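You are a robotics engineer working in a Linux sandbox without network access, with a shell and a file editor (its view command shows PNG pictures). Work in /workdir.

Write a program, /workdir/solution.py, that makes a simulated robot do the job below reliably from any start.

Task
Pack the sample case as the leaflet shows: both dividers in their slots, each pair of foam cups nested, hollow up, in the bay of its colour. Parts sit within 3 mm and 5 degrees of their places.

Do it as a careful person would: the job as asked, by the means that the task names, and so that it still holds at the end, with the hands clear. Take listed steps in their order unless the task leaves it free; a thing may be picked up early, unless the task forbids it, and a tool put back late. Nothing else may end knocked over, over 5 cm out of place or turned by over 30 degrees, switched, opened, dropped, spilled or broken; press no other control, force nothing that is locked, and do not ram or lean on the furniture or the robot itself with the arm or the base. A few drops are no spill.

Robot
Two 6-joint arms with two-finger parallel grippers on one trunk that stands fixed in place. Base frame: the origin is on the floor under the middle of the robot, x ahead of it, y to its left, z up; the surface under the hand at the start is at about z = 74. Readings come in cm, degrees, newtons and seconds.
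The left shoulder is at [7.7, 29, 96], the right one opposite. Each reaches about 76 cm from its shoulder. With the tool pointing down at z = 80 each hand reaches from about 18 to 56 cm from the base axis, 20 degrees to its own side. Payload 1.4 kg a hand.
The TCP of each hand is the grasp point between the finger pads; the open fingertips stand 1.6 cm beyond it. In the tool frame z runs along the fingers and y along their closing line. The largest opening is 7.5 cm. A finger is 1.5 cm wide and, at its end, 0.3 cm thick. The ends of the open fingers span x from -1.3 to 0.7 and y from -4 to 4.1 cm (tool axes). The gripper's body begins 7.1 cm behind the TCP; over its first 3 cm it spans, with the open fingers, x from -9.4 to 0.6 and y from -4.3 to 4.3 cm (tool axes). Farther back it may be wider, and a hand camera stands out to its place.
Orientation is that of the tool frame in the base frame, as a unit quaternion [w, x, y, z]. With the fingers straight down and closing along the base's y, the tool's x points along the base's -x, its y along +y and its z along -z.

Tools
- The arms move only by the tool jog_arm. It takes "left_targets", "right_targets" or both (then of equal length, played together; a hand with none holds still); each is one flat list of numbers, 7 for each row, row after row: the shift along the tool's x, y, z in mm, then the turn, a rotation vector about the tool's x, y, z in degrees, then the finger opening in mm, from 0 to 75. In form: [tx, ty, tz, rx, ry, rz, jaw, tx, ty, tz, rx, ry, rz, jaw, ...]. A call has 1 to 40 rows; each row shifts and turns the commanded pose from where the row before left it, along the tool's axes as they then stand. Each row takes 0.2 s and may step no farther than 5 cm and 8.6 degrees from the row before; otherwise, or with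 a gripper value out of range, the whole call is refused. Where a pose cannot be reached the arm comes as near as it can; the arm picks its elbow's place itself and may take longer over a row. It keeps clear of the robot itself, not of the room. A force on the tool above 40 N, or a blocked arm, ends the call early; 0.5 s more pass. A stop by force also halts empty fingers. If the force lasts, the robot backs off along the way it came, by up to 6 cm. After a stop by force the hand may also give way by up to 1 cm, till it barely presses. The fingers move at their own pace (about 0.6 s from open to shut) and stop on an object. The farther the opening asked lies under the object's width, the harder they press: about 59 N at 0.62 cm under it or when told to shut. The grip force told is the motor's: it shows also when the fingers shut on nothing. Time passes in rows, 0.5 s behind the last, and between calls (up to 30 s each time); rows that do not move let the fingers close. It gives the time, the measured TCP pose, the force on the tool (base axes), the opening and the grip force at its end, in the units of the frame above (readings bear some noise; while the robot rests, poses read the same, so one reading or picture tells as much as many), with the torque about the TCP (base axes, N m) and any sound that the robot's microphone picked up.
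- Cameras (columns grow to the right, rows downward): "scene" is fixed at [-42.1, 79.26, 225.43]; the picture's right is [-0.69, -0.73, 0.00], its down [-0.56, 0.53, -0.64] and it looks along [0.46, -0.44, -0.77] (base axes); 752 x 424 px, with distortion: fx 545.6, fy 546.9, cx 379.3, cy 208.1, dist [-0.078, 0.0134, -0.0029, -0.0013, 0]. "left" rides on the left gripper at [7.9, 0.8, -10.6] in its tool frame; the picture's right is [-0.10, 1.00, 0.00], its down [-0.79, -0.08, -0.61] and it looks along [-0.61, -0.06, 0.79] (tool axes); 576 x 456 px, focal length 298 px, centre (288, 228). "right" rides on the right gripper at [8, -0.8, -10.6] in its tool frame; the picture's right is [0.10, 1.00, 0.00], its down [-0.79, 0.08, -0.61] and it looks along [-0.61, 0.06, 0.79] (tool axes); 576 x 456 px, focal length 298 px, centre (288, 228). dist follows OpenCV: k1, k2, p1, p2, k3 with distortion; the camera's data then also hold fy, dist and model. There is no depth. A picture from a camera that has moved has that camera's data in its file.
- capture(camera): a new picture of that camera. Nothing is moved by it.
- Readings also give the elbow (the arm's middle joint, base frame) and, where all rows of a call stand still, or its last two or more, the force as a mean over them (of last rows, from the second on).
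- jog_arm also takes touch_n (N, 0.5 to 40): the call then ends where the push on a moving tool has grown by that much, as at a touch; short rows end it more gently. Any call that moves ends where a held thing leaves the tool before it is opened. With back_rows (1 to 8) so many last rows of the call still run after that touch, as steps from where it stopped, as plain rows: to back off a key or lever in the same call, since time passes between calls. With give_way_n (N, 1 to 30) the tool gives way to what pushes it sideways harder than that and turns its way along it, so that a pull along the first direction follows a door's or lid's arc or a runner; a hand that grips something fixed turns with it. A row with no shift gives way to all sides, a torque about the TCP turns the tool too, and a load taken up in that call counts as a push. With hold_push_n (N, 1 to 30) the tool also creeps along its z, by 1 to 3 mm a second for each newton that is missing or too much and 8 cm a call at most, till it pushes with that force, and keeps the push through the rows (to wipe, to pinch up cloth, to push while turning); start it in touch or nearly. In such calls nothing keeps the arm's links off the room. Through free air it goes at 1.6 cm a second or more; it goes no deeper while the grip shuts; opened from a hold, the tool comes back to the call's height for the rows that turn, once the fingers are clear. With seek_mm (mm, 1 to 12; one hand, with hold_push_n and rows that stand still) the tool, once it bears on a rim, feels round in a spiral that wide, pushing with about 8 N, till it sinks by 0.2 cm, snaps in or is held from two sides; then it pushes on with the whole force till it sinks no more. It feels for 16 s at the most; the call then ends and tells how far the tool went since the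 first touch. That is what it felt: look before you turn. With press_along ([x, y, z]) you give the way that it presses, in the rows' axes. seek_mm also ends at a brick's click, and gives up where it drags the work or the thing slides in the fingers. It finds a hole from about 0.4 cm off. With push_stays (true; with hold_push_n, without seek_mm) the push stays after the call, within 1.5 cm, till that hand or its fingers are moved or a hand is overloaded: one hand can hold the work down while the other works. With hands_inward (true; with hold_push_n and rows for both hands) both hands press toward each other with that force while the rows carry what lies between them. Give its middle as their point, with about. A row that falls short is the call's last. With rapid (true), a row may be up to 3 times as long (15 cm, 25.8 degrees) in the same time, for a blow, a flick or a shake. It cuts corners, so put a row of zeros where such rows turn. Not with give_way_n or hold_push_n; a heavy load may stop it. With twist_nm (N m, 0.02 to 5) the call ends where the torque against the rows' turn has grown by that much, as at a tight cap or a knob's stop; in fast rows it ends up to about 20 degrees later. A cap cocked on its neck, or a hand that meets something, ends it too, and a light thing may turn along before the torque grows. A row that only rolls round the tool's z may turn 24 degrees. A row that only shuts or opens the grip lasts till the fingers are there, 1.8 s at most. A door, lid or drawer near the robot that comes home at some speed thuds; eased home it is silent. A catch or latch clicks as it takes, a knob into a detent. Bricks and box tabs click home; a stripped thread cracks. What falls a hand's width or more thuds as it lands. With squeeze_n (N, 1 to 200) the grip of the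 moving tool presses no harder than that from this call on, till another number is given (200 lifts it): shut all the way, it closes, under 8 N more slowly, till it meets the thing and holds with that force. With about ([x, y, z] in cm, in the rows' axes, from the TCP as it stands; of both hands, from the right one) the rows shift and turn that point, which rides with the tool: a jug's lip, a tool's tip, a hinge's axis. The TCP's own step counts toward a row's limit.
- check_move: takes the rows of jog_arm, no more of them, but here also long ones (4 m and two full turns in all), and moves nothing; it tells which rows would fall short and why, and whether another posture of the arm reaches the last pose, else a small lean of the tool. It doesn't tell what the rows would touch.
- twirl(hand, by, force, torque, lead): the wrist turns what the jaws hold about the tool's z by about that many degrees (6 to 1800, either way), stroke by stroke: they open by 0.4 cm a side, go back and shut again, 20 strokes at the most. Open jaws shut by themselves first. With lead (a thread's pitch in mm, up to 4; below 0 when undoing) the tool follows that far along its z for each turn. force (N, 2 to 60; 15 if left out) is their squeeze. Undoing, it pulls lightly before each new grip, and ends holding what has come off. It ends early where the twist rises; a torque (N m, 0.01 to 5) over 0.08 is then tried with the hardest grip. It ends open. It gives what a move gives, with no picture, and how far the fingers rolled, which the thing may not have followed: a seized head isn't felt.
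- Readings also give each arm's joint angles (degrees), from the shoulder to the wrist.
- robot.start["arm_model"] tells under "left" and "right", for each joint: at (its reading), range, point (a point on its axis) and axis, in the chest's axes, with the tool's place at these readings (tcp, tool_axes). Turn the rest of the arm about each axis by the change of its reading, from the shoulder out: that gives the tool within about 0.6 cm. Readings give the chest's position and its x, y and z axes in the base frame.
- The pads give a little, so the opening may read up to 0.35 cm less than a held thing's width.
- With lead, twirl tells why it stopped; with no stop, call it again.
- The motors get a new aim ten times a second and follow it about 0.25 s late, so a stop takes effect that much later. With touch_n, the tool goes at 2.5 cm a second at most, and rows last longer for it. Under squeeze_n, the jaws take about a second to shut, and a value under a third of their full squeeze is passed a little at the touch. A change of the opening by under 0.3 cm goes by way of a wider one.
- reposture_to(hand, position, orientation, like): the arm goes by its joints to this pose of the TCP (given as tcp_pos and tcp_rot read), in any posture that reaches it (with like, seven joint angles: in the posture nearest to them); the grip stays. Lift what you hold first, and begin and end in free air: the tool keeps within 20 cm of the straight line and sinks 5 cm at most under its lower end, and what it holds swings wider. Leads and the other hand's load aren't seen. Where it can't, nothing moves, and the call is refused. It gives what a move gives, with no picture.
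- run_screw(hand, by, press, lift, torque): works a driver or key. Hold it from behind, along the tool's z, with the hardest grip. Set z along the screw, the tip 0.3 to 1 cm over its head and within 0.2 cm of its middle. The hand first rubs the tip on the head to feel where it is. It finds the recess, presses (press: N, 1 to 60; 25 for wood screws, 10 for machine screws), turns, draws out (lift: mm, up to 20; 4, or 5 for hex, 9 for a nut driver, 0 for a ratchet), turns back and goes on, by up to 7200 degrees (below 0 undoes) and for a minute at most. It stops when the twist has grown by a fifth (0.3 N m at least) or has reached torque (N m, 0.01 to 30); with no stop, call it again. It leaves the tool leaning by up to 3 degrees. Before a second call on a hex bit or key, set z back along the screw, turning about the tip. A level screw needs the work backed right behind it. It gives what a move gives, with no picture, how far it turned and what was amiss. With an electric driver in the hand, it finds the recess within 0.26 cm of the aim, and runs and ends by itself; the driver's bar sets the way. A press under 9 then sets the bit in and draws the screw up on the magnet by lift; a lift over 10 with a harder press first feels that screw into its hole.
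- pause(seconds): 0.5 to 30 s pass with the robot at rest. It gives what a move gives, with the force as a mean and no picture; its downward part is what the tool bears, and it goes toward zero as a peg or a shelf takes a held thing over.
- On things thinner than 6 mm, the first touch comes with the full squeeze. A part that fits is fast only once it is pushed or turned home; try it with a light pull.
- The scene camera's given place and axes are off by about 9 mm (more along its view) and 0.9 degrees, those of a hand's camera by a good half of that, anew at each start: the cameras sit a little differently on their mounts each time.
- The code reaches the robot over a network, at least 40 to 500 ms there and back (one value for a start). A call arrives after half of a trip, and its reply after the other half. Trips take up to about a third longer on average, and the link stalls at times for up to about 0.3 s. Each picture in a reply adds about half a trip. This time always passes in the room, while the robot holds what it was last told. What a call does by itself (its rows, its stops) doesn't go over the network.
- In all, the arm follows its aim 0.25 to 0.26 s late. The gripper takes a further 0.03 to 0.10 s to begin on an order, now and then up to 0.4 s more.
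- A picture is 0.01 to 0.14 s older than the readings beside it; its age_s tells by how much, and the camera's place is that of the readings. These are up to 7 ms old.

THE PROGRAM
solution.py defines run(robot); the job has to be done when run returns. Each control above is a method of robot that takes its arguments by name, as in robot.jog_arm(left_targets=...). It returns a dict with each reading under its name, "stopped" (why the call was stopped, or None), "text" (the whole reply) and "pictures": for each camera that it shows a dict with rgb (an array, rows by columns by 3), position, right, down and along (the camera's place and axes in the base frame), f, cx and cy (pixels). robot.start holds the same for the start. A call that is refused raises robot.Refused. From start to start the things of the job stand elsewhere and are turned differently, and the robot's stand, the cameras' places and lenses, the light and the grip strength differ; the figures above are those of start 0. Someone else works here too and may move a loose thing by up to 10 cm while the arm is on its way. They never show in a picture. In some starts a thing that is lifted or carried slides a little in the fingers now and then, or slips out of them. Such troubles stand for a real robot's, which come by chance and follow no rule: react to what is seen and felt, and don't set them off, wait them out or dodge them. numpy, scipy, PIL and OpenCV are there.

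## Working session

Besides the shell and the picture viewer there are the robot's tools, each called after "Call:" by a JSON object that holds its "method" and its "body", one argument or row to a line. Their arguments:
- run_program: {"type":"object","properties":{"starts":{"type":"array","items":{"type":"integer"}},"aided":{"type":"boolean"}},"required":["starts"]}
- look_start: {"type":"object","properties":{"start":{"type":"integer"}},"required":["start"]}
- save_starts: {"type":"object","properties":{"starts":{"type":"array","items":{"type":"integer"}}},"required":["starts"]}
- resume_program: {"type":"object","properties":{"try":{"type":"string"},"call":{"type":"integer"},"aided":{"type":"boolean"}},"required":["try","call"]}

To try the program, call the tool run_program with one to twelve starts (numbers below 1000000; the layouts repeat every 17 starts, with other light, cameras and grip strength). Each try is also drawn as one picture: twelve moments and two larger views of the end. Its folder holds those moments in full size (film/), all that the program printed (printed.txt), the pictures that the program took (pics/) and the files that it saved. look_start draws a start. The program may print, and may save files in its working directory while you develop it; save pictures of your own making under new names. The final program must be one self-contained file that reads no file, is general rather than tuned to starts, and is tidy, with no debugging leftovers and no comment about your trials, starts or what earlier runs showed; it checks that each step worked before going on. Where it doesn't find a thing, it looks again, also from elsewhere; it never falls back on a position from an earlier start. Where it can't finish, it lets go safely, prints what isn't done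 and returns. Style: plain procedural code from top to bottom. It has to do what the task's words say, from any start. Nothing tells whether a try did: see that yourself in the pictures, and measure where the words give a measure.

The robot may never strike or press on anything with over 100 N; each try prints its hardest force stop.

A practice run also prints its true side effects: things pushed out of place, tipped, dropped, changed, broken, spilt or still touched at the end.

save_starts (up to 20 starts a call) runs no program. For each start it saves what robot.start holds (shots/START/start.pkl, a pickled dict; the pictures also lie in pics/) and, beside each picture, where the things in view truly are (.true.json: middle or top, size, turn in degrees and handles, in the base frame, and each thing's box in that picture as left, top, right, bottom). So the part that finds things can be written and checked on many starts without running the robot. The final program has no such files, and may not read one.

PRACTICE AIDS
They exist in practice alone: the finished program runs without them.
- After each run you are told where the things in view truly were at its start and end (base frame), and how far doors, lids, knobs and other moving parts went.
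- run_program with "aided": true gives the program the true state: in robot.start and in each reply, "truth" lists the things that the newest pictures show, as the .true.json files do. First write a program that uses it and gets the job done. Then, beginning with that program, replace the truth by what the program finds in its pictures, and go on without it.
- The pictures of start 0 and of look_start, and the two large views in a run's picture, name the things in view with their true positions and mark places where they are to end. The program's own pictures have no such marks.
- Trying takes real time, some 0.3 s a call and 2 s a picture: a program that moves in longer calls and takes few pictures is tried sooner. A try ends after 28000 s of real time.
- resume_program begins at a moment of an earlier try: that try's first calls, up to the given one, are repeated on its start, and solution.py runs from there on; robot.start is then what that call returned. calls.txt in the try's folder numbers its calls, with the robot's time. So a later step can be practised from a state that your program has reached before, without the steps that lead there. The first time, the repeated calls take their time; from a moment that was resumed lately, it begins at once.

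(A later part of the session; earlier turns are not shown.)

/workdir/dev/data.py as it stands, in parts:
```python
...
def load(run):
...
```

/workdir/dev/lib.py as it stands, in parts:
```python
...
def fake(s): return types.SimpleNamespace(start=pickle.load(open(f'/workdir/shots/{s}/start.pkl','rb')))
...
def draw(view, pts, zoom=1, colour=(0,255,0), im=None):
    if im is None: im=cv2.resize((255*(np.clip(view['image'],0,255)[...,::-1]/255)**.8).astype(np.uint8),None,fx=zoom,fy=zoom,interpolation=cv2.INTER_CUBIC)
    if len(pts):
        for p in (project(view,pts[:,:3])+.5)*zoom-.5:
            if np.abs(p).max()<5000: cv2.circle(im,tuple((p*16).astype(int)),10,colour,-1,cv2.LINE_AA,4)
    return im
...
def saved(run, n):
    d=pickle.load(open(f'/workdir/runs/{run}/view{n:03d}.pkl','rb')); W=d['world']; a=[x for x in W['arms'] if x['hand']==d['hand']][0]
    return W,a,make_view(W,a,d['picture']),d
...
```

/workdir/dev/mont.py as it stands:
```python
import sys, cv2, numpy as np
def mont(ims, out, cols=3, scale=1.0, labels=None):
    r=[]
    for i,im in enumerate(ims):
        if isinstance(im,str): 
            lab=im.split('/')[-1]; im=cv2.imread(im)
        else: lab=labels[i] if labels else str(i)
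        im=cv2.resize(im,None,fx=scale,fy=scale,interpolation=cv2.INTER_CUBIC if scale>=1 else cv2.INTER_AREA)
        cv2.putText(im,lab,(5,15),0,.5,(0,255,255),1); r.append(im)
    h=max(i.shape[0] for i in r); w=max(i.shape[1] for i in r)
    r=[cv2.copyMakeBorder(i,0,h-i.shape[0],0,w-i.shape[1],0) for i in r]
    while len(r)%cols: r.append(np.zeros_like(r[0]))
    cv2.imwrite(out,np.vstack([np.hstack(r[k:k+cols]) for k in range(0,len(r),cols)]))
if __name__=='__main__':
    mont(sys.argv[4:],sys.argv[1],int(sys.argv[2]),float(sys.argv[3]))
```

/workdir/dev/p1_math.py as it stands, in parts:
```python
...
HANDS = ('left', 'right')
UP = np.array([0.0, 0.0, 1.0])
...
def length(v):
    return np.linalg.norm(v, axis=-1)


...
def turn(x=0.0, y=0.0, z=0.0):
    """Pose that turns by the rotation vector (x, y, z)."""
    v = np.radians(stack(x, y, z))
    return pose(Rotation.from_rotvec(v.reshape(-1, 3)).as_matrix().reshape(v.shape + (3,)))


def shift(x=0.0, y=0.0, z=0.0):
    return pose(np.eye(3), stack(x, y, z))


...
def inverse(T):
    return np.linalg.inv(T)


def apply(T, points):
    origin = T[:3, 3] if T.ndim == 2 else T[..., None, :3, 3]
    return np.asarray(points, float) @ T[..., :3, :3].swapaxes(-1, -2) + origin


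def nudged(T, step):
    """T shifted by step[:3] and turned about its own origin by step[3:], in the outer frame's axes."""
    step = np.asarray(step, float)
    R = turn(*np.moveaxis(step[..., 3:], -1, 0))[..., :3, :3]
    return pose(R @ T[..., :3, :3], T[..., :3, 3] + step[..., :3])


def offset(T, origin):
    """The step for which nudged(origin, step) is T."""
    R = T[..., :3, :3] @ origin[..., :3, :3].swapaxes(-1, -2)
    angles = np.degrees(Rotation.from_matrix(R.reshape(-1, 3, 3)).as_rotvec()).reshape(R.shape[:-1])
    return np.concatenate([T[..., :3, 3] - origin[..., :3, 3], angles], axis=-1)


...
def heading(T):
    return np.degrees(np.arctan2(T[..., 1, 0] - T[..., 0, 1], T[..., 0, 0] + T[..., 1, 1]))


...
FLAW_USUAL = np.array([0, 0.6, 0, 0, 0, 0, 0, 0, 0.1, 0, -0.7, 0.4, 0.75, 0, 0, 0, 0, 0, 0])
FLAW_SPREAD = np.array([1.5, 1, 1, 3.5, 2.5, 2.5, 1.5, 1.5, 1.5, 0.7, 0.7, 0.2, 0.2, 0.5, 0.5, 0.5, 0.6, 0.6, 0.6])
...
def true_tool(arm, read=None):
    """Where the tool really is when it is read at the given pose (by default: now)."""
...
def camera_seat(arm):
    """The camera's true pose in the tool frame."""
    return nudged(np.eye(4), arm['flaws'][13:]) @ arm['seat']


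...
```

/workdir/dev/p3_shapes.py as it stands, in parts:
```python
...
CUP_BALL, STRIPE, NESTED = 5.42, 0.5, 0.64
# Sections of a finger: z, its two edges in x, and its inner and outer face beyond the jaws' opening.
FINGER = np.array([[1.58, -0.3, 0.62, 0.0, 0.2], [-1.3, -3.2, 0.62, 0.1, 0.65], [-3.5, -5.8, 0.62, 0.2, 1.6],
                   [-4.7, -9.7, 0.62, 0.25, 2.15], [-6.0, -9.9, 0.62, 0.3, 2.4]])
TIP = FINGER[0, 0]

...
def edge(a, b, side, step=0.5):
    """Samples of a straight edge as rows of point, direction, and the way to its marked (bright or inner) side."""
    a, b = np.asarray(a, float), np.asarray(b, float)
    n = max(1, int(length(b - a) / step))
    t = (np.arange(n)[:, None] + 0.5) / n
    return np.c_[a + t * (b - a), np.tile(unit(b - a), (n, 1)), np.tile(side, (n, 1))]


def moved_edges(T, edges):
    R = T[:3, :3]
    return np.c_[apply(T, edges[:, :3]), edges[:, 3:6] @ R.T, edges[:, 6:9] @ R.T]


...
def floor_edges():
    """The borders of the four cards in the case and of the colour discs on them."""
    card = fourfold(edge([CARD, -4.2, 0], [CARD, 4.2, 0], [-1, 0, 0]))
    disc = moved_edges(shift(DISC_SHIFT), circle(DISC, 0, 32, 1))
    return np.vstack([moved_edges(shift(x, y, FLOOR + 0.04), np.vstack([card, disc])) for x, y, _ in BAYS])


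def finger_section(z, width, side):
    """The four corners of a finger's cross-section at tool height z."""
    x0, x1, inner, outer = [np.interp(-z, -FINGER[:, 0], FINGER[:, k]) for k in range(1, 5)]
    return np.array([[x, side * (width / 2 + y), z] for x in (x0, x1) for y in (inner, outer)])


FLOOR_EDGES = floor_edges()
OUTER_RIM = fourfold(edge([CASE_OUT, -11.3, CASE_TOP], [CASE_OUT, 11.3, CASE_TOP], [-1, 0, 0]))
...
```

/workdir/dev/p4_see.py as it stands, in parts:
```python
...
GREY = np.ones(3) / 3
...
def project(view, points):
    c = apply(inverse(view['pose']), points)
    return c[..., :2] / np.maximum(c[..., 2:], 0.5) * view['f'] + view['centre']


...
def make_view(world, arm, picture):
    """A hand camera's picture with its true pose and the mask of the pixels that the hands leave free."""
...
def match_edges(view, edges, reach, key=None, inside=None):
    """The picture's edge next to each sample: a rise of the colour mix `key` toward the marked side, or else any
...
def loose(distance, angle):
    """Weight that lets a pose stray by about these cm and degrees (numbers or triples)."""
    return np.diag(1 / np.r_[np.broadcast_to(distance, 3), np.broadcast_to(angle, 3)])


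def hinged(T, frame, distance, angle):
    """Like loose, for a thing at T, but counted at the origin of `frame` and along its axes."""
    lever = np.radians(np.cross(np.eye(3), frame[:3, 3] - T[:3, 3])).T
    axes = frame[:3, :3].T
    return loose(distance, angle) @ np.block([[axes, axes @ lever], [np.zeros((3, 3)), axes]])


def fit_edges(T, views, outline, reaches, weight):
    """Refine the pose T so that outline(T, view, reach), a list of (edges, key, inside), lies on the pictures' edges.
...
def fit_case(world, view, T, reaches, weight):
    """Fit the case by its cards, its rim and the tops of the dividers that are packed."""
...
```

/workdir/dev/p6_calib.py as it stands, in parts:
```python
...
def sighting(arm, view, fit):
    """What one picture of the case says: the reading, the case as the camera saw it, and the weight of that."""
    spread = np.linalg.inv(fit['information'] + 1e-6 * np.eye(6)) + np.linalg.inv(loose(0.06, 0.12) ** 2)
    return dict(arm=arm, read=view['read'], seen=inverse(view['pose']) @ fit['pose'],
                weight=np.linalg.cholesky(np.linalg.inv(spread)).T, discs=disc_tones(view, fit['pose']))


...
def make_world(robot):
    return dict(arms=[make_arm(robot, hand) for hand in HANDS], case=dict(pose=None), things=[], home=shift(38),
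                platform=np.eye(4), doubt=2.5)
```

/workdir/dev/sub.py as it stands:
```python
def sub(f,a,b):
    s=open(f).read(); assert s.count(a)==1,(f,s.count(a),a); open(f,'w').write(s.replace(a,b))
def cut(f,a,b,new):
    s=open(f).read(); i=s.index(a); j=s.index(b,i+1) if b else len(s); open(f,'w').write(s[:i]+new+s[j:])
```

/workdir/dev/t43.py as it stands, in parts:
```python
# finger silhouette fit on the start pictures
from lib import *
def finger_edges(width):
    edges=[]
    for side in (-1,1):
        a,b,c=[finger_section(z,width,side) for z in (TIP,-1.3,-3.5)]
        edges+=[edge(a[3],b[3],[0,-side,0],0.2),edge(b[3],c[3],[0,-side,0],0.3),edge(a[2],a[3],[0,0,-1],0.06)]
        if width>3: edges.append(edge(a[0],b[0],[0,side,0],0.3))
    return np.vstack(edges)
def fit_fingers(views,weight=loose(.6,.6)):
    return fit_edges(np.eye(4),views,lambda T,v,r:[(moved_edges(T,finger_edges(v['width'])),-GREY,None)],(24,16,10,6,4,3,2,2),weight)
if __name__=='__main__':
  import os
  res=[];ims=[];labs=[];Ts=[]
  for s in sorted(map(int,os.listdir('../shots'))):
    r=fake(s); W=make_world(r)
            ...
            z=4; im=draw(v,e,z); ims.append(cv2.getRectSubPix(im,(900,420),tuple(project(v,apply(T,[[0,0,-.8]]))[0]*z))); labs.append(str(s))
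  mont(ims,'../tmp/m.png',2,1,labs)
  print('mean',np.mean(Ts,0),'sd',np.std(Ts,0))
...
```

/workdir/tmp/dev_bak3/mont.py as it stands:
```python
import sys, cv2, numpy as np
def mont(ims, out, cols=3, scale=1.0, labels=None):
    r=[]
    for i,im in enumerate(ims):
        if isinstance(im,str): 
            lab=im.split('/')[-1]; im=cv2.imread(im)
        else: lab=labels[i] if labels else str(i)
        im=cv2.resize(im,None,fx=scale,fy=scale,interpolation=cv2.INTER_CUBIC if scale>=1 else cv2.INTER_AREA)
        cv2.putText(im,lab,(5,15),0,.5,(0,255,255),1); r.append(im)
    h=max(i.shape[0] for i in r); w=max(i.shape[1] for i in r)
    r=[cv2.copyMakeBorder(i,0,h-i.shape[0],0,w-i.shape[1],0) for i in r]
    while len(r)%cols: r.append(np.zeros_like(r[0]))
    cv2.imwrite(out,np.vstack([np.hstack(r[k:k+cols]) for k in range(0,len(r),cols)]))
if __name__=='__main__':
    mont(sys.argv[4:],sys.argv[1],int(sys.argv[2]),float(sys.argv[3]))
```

View /workdir/tmp/m.png

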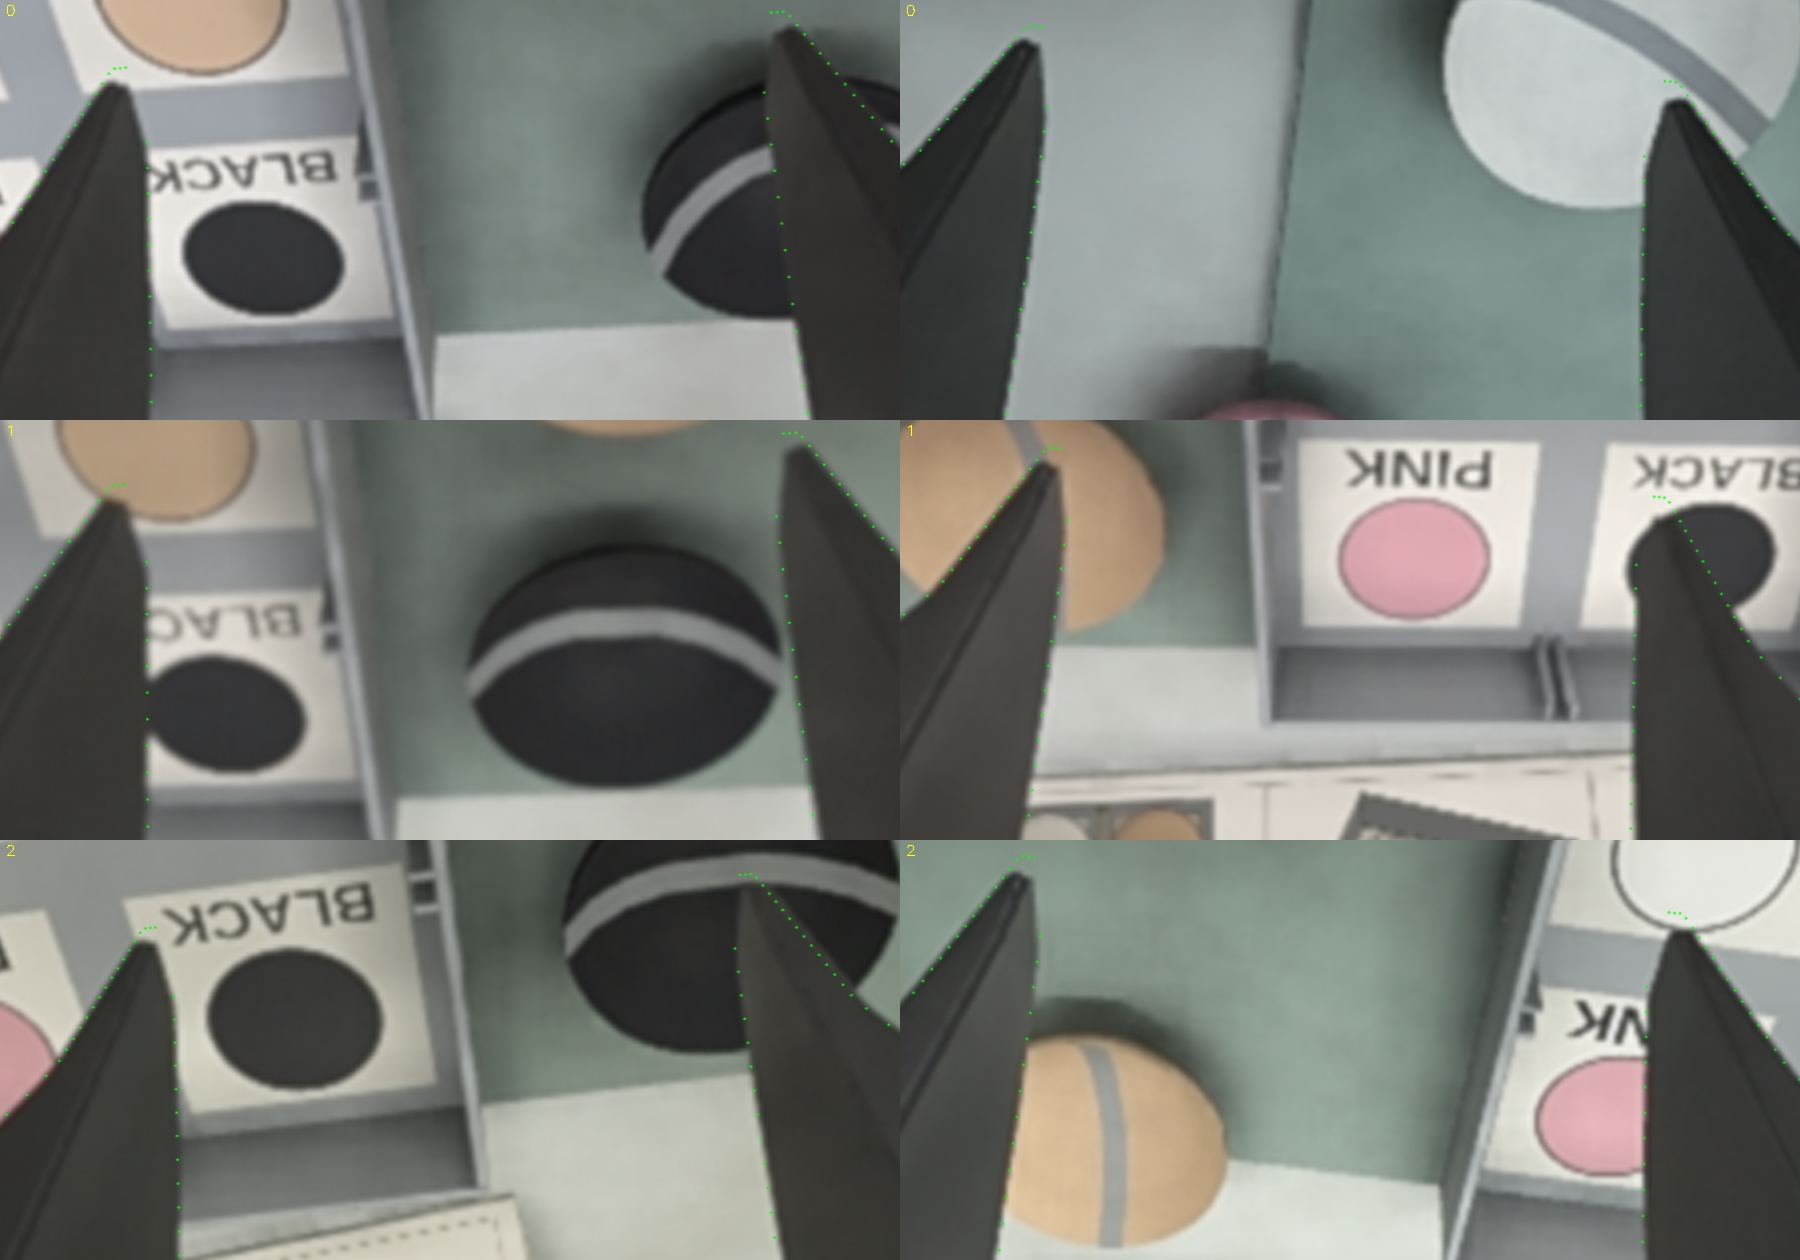

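```bash
cd /workdir/dev; cat > t44.py <<'E'
# bundle-fit the finger outline (jaw 7.5)
from lib import *
import os
def outline_pts(p):
    # outer: far, kink, tip ; inner: tip front, tip back, mid, far
    return np.array([[.62,p[0],-3.5],[.62,p[1],p[2]],[.62,p[3],TIP],[.62,0,TIP],[p[4],0,TIP],[p[5],p[7],0.0],[p[6],p[8],-1.3]])
def finger_edges(p,width=7.5,counts=(7,14,3,4,7,5)):
    P=outline_pts(p)+[0,width/2,0]; edges=[]
    for s in (-1,1):
        for a,b,m,n in zip(P,P[1:],([0,-1,0],[0,-1,0],[0,0,-1],[0,1,0],[0,1,0],[0,1,0]),counts):
            edges.append(edge(a*[1,s,1],b*[1,s,1],np.array(m)*[1,s,1],length(b-a)/(n+.5)))
    return np.vstack(edges)
V=[]
for s in sorted(map(int,os.listdir('../shots'))):
    r=fake(s); W=make_world(r)
    for a in W['arms']:
        v=make_view(W,a,r.start['pictures'][a['hand']]); v.update(pose=a['seat']); V.append(v)
p=np.array([1.6,.7,-1.3,.2,-.3,-1.9,-3.2,.05,.1]); Ts=[np.eye(4)]*len(V)
tip=shift(.6,0,TIP)
for it in range(8):
    E=finger_edges(p); isend=np.abs(E[:,8])>.5
    EE=np.vstack([E]+[E[isend]]*3)
    Ts=[fit_edges(np.eye(4),[v],lambda T,v,r:[(moved_edges(T,EE),-GREY,None)],(24,16,10,6,4,3),loose(.6,.3))['pose'] for v in V]
    data=[]
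    for v,T in zip(V,Ts):
        e=moved_edges(T,E); m,n,ok=match_edges(v,e,5 if it<4 else 2,-GREY); data.append((project(v,e[:,:3])+m[:,None]*n,n,ok))
    def res(x):
        E=finger_edges(x[:9]); out=[]
        for v,(q,n,ok),st in zip(V,data,x[9:].reshape(-1,6)):
            r=((project(v,apply(nudged(np.eye(4),st),E[:,:3]))-q)*n).sum(1)*ok*np.where(isend,2,1); out+= [r/.3, st/[.5,.5,.5,.3,.3,.3]]
        return np.r_[np.concatenate(out),(x[7:9]-[.05,.1])/.02]
    x=least_squares(res,np.r_[p,np.concatenate([offset(T,np.eye(4)) for T in Ts])],loss='soft_l1',max_nfev=6).x; p=x[:9]; S=x[9:].reshape(-1,6)
    print(it,p,'mean',S.mean(0),'sd',S.std(0))
    if it==4: break
E=finger_edges(p); R=[];ims=[]
for v,st in zip(V,S):
    e=moved_edges(nudged(np.eye(4),st),E); m,n,ok=match_edges(v,e,2,-GREY); R.append(np.where(ok,m,np.nan))
    if len(ims)<6: z=4; ims.append(cv2.getRectSubPix(draw(v,e,z),(900,420),tuple(project(v,e[:,:3]).mean(0)*z)))
n=len(E)//2; print(np.c_[E[:n,:3],np.nanmedian(R,0).reshape(2,-1).T,np.nanstd(R,0).reshape(2,-1).T]); mont(ims,'../tmp/m.png',2,1,['']*6)
E
time python3 t44.py
```

```text
0 [ 1.66  0.73 -1.26  0.21 -0.36 -1.91 -3.2  -0.02  0.1 ] mean [ 0.03  0.   -0.06 -0.03 -0.42 -0.01] sd [0.44 0.34 0.63 0.17 0.16 0.2 ]
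1 [ 1.73  0.74 -1.13  0.26 -0.48 -1.89 -3.16  0.    0.11] mean [-0.02  0.   -0.02  0.02 -0.33 -0.04] sd [0.45 0.34 0.64 0.3  0.2  0.26]
2 [ 1.76  0.75 -1.09  0.27 -0.47 -1.9  -3.11  0.01  0.11] mean [-0.03  0.01 -0.02  0.06  0.07  0.01] sd [0.43 0.33 0.6  0.36 0.58 0.42]
3 [ 1.76  0.75 -1.09  0.27 -0.47 -1.9  -3.12  0.01  0.11] mean [-0.03  0.01 -0.02  0.05 -0.02 -0.01] sd [0.43 0.33 0.61 0.34 0.34 0.35]
4 [ 1.77  0.75 -1.09  0.27 -0.47 -1.93 -3.14  0.02  0.11] mean [-0.03  0.01 -0.01  0.05 -0.02  0.  ] sd [0.43 0.33 0.61 0.35 0.32 0.39]
[[ 0.62 -5.44 -3.33  0.02 -0.02  0.14  0.21]
 [ 0.62 -5.3  -2.98  0.   -0.04  0.2   0.15]
 [ 0.62 -5.15 -2.64  0.04 -0.03  0.2   0.31]
 [ 0.62 -5.01 -2.29  0.03 -0.    0.18  0.31]
 [ 0.62 -4.86 -1.95  0.01  0.01  0.21  0.23]
 [ 0.62 -4.72 -1.6   0.02  0.01  0.2   0.25]
 [ 0.62 -4.58 -1.26 -0.    0.    0.1   0.48]
 [ 0.62 -4.49 -0.99 -0.08 -0.08  0.14  0.54]
 [ 0.62 -4.45 -0.8   0.02  0.03  0.16  0.44]
 [ 0.62 -4.42 -0.61  0.01  0.03  0.15  0.37]
 [ 0.62 -4.38 -0.42 -0.02  0.01  0.35  0.32]
 [ 0.62 -4.35 -0.23 -0.    0.01  0.12  0.29]
 [ 0.62 -4.31 -0.04 -0.04  0.06  0.21  0.33]
 [ 0.62 -4.28  0.15 -0.03  0.03  0.16  0.37]
 [ 0.62 -4.24  0.34 -0.05  0.06  0.15  0.37]
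 [ 0.62 -4.21  0.53 -0.08  0.05  0.16  0.4 ]
 [ 0.62 -4.18  0.72 -0.08  0.06  0.1   0.39]
 [ 0.62 -4.14  0.91 -0.08 -0.    0.09  0.56]
 [ 0.62 -4.11  1.1  -0.09 -0.02  0.12  0.32]
 [ 0.62 -4.07  1.29 -0.09 -0.02  0.36  0.52]
 [ 0.62 -4.04  1.48 -0.02  0.03  0.1   0.27]
 [ 0.62 -3.98  1.58 -0.14 -0.07  0.21  0.23]
 [ 0.62 -3.89  1.58 -0.02 -0.01  0.18  0.18]
 [ 0.62 -3.8   1.58  0.4   0.35  0.25  0.38]
 [ 0.48 -3.75  1.58  0.05  0.05  0.35  0.55]
 [ 0.21 -3.75  1.58 -0.07 -0.06  0.15  0.33]
 [-0.06 -3.75  1.58 -0.01 -0.03  0.15  0.45]
 [-0.34 -3.75  1.58  0.    0.04  0.14  0.56]
 [-0.58 -3.75  1.47 -0.    0.05  0.36  0.16]
 [-0.79 -3.75  1.24  0.01  0.04  0.17  0.33]
 [-0.99 -3.76  1.02  0.03  0.04  0.28  0.45]
 [-1.2  -3.76  0.79 -0.06 -0.02  0.23  0.33]
 [-1.41 -3.76  0.56 -0.09 -0.05  0.24  0.54]
 [-1.62 -3.76  0.34 -0.08 -0.1   0.22  0.21]
 [-1.83 -3.77  0.11  0.02  0.05  0.24  0.21]
 [-2.05 -3.78 -0.13  0.08  0.15  0.22  0.27]
 [-2.29 -3.8  -0.39 -0.02  0.1   0.41  0.34]
 [-2.53 -3.82 -0.65  0.    0.1   0.26  0.23]
 [-2.78 -3.83 -0.91 -0.01  0.07  0.25  0.2 ]
 [-3.02 -3.85 -1.17 -0.06  0.01  0.28  0.18]]
real	0m22.510s
user	0m24.113s
sys	0m0.356s
```

View /workdir/tmp/m.png

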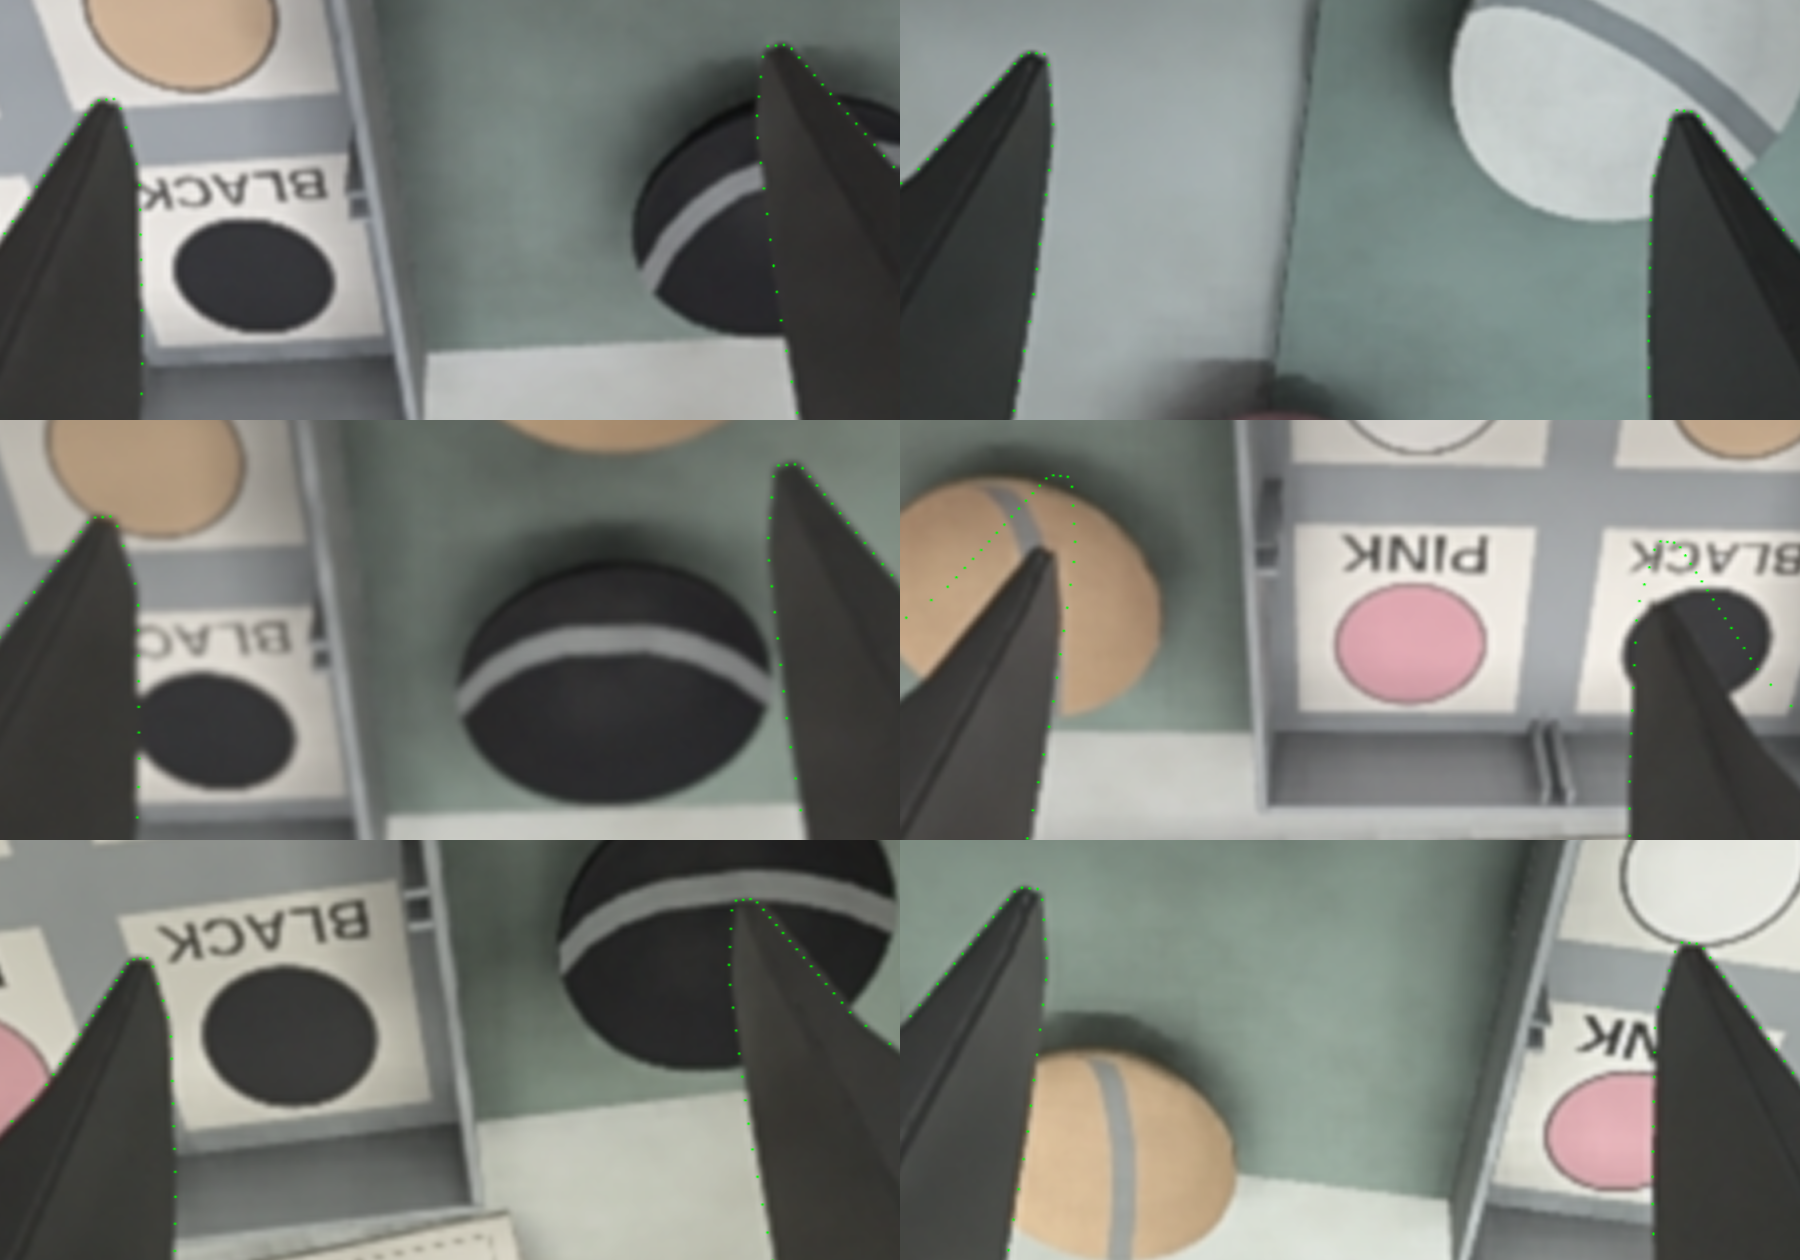

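```bash
cd /workdir/dev; python3 - <<'E'
from sub import *
cut('p3_shapes.py','# Sections of a finger','TIP = FINGER','''# Sections of a finger: z, its two edges in x, and its inner and outer face beyond the jaws' opening.
FINGER = np.array([[1.58, -0.47, 0.62, 0.0, 0.27], [-1.09, -2.95, 0.62, 0.09, 0.75], [-3.5, -5.8, 0.62, 0.2, 1.77],
                   [-4.7, -9.7, 0.62, 0.25, 2.25], [-6.0, -9.9, 0.62, 0.3, 2.4]])
''')
sub('p3_shapes.py','''FLOOR_EDGES = floor_edges()''','''def finger_edges(width):
    """The outline of the wide open fingers as their own camera sees it."""
    edges = []
    for side in (-1, 1):
        tip, kink, root = [finger_section(z, width, side) for z in FINGER[:3, 0]]
        edges += [edge(root[3], kink[3], [0, -side, 0], 0.35), edge(kink[3], tip[3], [0, -side, 0], 0.2),
                  edge(tip[3], (tip[2] + tip[3]) / 2, -UP, 0.02), edge(tip[2], tip[0], [0, side, 0], 0.25),
                  edge(tip[0], kink[0], [0, side, 0], 0.3)]
    return np.vstack(edges)


FLOOR_EDGES = floor_edges()''')
E
cat > t45.py <<'E'
from lib import *
import lib,os
def start_view(run,W,a):
    j=json.load(open(f'../runs/{run}/pics/000_{a["hand"]}.json')); return j
print(start_view('017_start20',None,dict(hand='left')))
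E
python3 t45.py
```

```text
{'position': [23.23, 24.99, 107.88], 'right': [0.1017, 0.9947, -0.006], 'down': [0.7861, -0.0766, 0.6134], 'along': [0.6098, -0.0671, -0.7897], 'f': 297.8, 'cx': 288.0, 'cy': 228.0, 'age_s': 0.045}
```

```bash
cd /workdir/dev; cat > t45.py <<'E'
from lib import *
import lib,os
from PIL import Image
def start_view(run,W,a):
    im=np.array(Image.open(f'../runs/{run}/pics/000_{a["hand"]}.png').convert('RGB'))
    j=json.load(open(f'../runs/{run}/pics/000_{a["hand"]}.json'))
    return dict(image=cv2.GaussianBlur(im.astype(np.float32),(0,0),.7),f=j['f'],centre=np.array([j['cx'],j['cy']])-.5,pose=camera_seat(a),width=7.5)
def closed(w):
    return finger_edges(w)[np.r_[0:26,len(finger_edges(w))//2+np.arange(26)]]
out={}
for run in sorted(os.listdir('../runs')):
    if run[:3] not in ('017',): continue
    W,_,_,_=saved(run,16); S=[]; V={h:[] for h in HANDS}
    things=W['things']; W['things']=[]
    for n in range(14):
        w,a,v,d=saved(run,n); A=[x for x in W['arms'] if x['hand']==a['hand']][0]; A['read']=a['read']
        v['pose']=true_tool(A,v['read'])@camera_seat(A)
        fit=fit_case(W,v,W['case']['pose'],(7,5,3,2,2),loose(1.5,3)); S.append(sighting(A,v,fit)); V[a['hand']].append(dict(v,pose=camera_seat(A),width=0))
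    for a in W['arms']:
        v=start_view(run,W,a)
        f=fit_edges(np.eye(4),[v],lambda T,v,r:[(moved_edges(T,finger_edges(7.5)),-GREY,None)],(12,8,6,4,3,2,2),hinged(np.eye(4),shift(0,0,1),.5,.2))
        g=fit_edges(f['pose'],V[a['hand']],lambda T,v,r:[(moved_edges(T,closed(0)),-GREY,None)],(4,3,2,2),hinged(np.eye(4),shift(0,0,1),.1,.02))
        print(run,a['hand'],offset(f['pose'],np.eye(4)),round(f['share'],2),'closed vs open',offset(g['pose'],f['pose'])[:3],round(g['share'],2))
        a['fingers']=dict(seat=inverse(f['pose'])@camera_seat(a),information=f['information'])
    out[run]=(W,S)
pickle.dump(out,open('../tmp/calset.pkl','wb'))
E
python3 t45.py
```

```text
017_start0 left [-0.02  0.    0.04 -0.1   0.06  0.12] 0.81 closed vs open [ 0.   -0.08 -0.07] 0.46
017_start0 right [0.14 0.03 0.24 0.03 0.06 0.01] 0.89 closed vs open [-0.26  0.02  0.07] 0.58
017_start2 left [-0.09 -0.01  0.01  0.17 -0.03 -0.21] 0.67 closed vs open [-0.29 -0.03  0.07] 0.76
017_start2 right [-0.04 -0.1   0.11  0.07  0.09 -0.1 ] 0.96 closed vs open [-0.32  0.03  0.06] 0.66
017_start20 left [ 0.03  0.   -0.03  0.02  0.04 -0.02] 0.93 closed vs open [-0.29 -0.02  0.11] 0.62
017_start20 right [-0.13  0.04 -0.05  0.04 -0.01 -0.  ] 1.0 closed vs open [-0.26  0.03  0.09] 0.55
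017_start27 left [-0.09  0.02 -0.2   0.03  0.05 -0.11] 0.89 closed vs open [-0.29 -0.05  0.08] 0.38
017_start27 right [-0.09  0.    0.3   0.01  0.08  0.  ] 0.94 closed vs open [-0.3   0.04  0.04] 0.52
017_start5 left [-0.1  -0.05  0.06 -0.03 -0.02  0.07] 0.9 closed vs open [-0.28 -0.04  0.1 ] 0.62
017_start5 right [ 0.03 -0.06 -0.08  0.01  0.05  0.05] 1.0 closed vs open [-0.33  0.03  0.11] 0.65
017_start7 left [-0.12 -0.02 -0.08  0.03  0.01 -0.06] 0.86 closed vs open [-0.32 -0.05  0.06] 0.61
017_start7 right [ 0.   -0.03  0.2   0.    0.04  0.07] 1.0 closed vs open [-0.31  0.04  0.04] 0.57
```

```bash
cd /workdir/dev; cat > t46.py <<'E'
from lib import *
C=pickle.load(open('../tmp/calset.pkl','rb'))
ims=[];labs=[]
for arg in sys.argv[1:]:
    run,n=arg.split(':'); n=int(n); run='017_start'+run
    W,a,v,d=saved(run,n); A=[x for x in C[run][0]['arms'] if x['hand']==a['hand']][0]; v['pose']=A['fingers']['seat']; T=np.eye(4)
    c=project(v,apply(T,[[0,0,0.3]]))[0]; z=5; vv=dict(v,image=255*(np.clip(v['image'],0,255)/255)**.6)
    im=draw(vv,finger_edges(a['width']),z)
    ims.append(cv2.getRectSubPix(im,(440,440),tuple(c*z))); labs.append('%s %s %.2f'%(arg,a['hand'],a['width']))
mont(ims,'../tmp/m.png',4,1,labs)
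E
python3 t46.py 0:60 0:67 0:190 0:196 2:70 2:77 7:57 7:70 20:58 20:66 27:55 27:20
```

```text
(no output)
```

View /workdir/tmp/m.png

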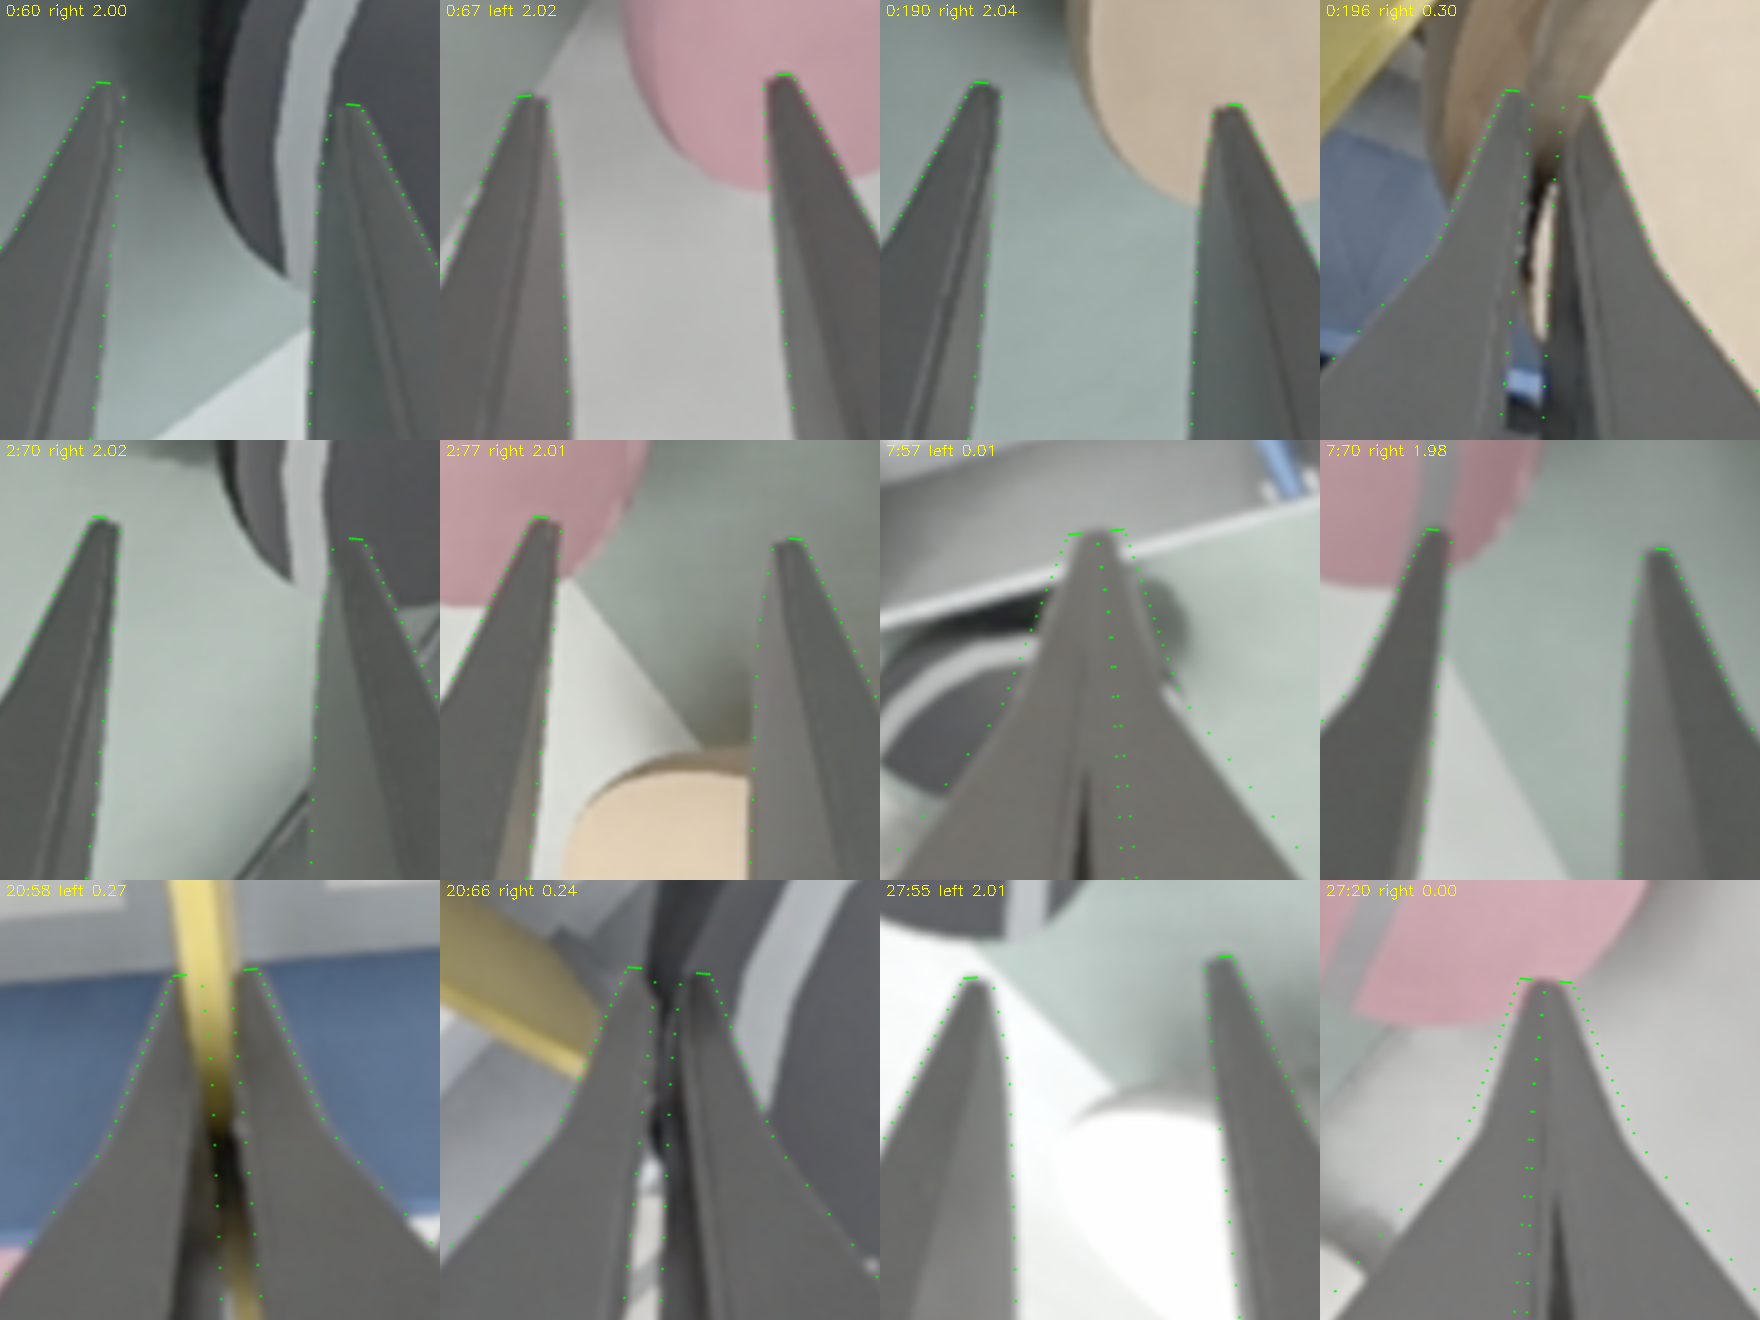

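```bash
cd /workdir/dev; cat > t47.py <<'E'
from lib import *
import lib,copy
C=pickle.load(open('../tmp/calset.pkl','rb'))
def cal(world,sightings,fingers,tool):
    def adopt(values):
        world['case']['pose'] = shift(*values[:2]) @ turn(z=values[2]); misfits = []; ex=[]
        for arm, flaws in zip(world['arms'], values[3:].reshape(2, -1)):
            arm['flaws'] = FLAW_USUAL + FLAW_SPREAD * flaws[:19]
            own = [s for s in sightings if s['arm'] is arm]
            read, seen, weight = [np.array([s[key] for s in own]) for key in ('read', 'seen', 'weight')]
            miss = offset(true_tool(arm, read) @ shift(*flaws[19:]*tool) @ camera_seat(arm) @ seen, world['case']['pose'])
            misfits.append(np.einsum('nij,nj->ni', weight, miss))
            ex.append((apply(camera_seat(arm)@inverse(arm['fingers']['seat']),TIP*UP)-TIP*UP)/.04*fingers)
        return np.r_[np.vstack(misfits).ravel(),np.ravel(ex)]
    case = world['case']['pose']
    start = np.r_[case[:2, 3], heading(case), *[np.r_[(arm['flaws'] - FLAW_USUAL) / FLAW_SPREAD,0,0,0] for arm in world['arms']]]
    r = least_squares(lambda values: np.r_[adopt(values), values[3:]], start, max_nfev=8)
    m=adopt(r.x); return round(2*r.cost,1),round((m[:-6]**2).sum(),1),round(np.abs(m).max(),2),r.x[3:].reshape(2,-1)[:,19:].ravel()*tool
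for run,(W,S) in C.items():
    print(run); 
    for fingers,tool in ((0,0),(1,0),(1,.2)): print('   ',fingers,tool,*cal(W,S,fingers,tool))
E
python3 t47.py
```

```text
017_start0
    0 0 34.7 26.0 2.0 [-0. -0. -0.  0.  0.  0.]
    1 0 45.4 30.9 1.89 [ 0. -0.  0.  0.  0.  0.]
    1 0.2 37.1 26.0 2.01 [-0.01 -0.    0.05  0.13  0.03  0.16]
017_start2
    0 0 61.8 53.3 2.02 [ 0.  0. -0.  0.  0.  0.]
    1 0 69.8 55.9 2.27 [-0. -0.  0.  0.  0.  0.]
    1 0.2 62.7 53.2 2.05 [-0.09 -0.02 -0.02 -0.04 -0.09  0.1 ]
017_start20
    0 0 37.6 31.6 1.77 [ 0.  0. -0.  0.  0.  0.]
    1 0 43.7 34.2 1.72 [0. 0. 0. 0. 0. 0.]
    1 0.2 37.5 31.6 1.76 [ 0.02  0.   -0.04 -0.12  0.04 -0.04]
017_start27
    0 0 38.6 30.6 1.37 [ 0. -0. -0.  0.  0.  0.]
    1 0 54.2 37.8 1.81 [-0.  0. -0.  0.  0.  0.]
    1 0.2 43.5 31.0 1.37 [-0.07  0.02 -0.13 -0.09 -0.01  0.18]
017_start5
    0 0 38.3 27.0 1.51 [ 0. -0.  0.  0.  0.  0.]
    1 0 44.5 29.0 1.54 [-0.  0.  0.  0.  0.  0.]
    1 0.2 39.4 27.0 1.51 [-0.1  -0.04  0.03  0.03 -0.04 -0.02]
017_start7
    0 0 60.3 44.4 2.44 [-0. -0. -0.  0.  0.  0.]
    1 0 68.7 48.1 2.55 [-0.  0. -0.  0.  0.  0.]
    1 0.2 62.6 44.4 2.42 [-0.1  -0.   -0.06  0.   -0.03  0.13]
```

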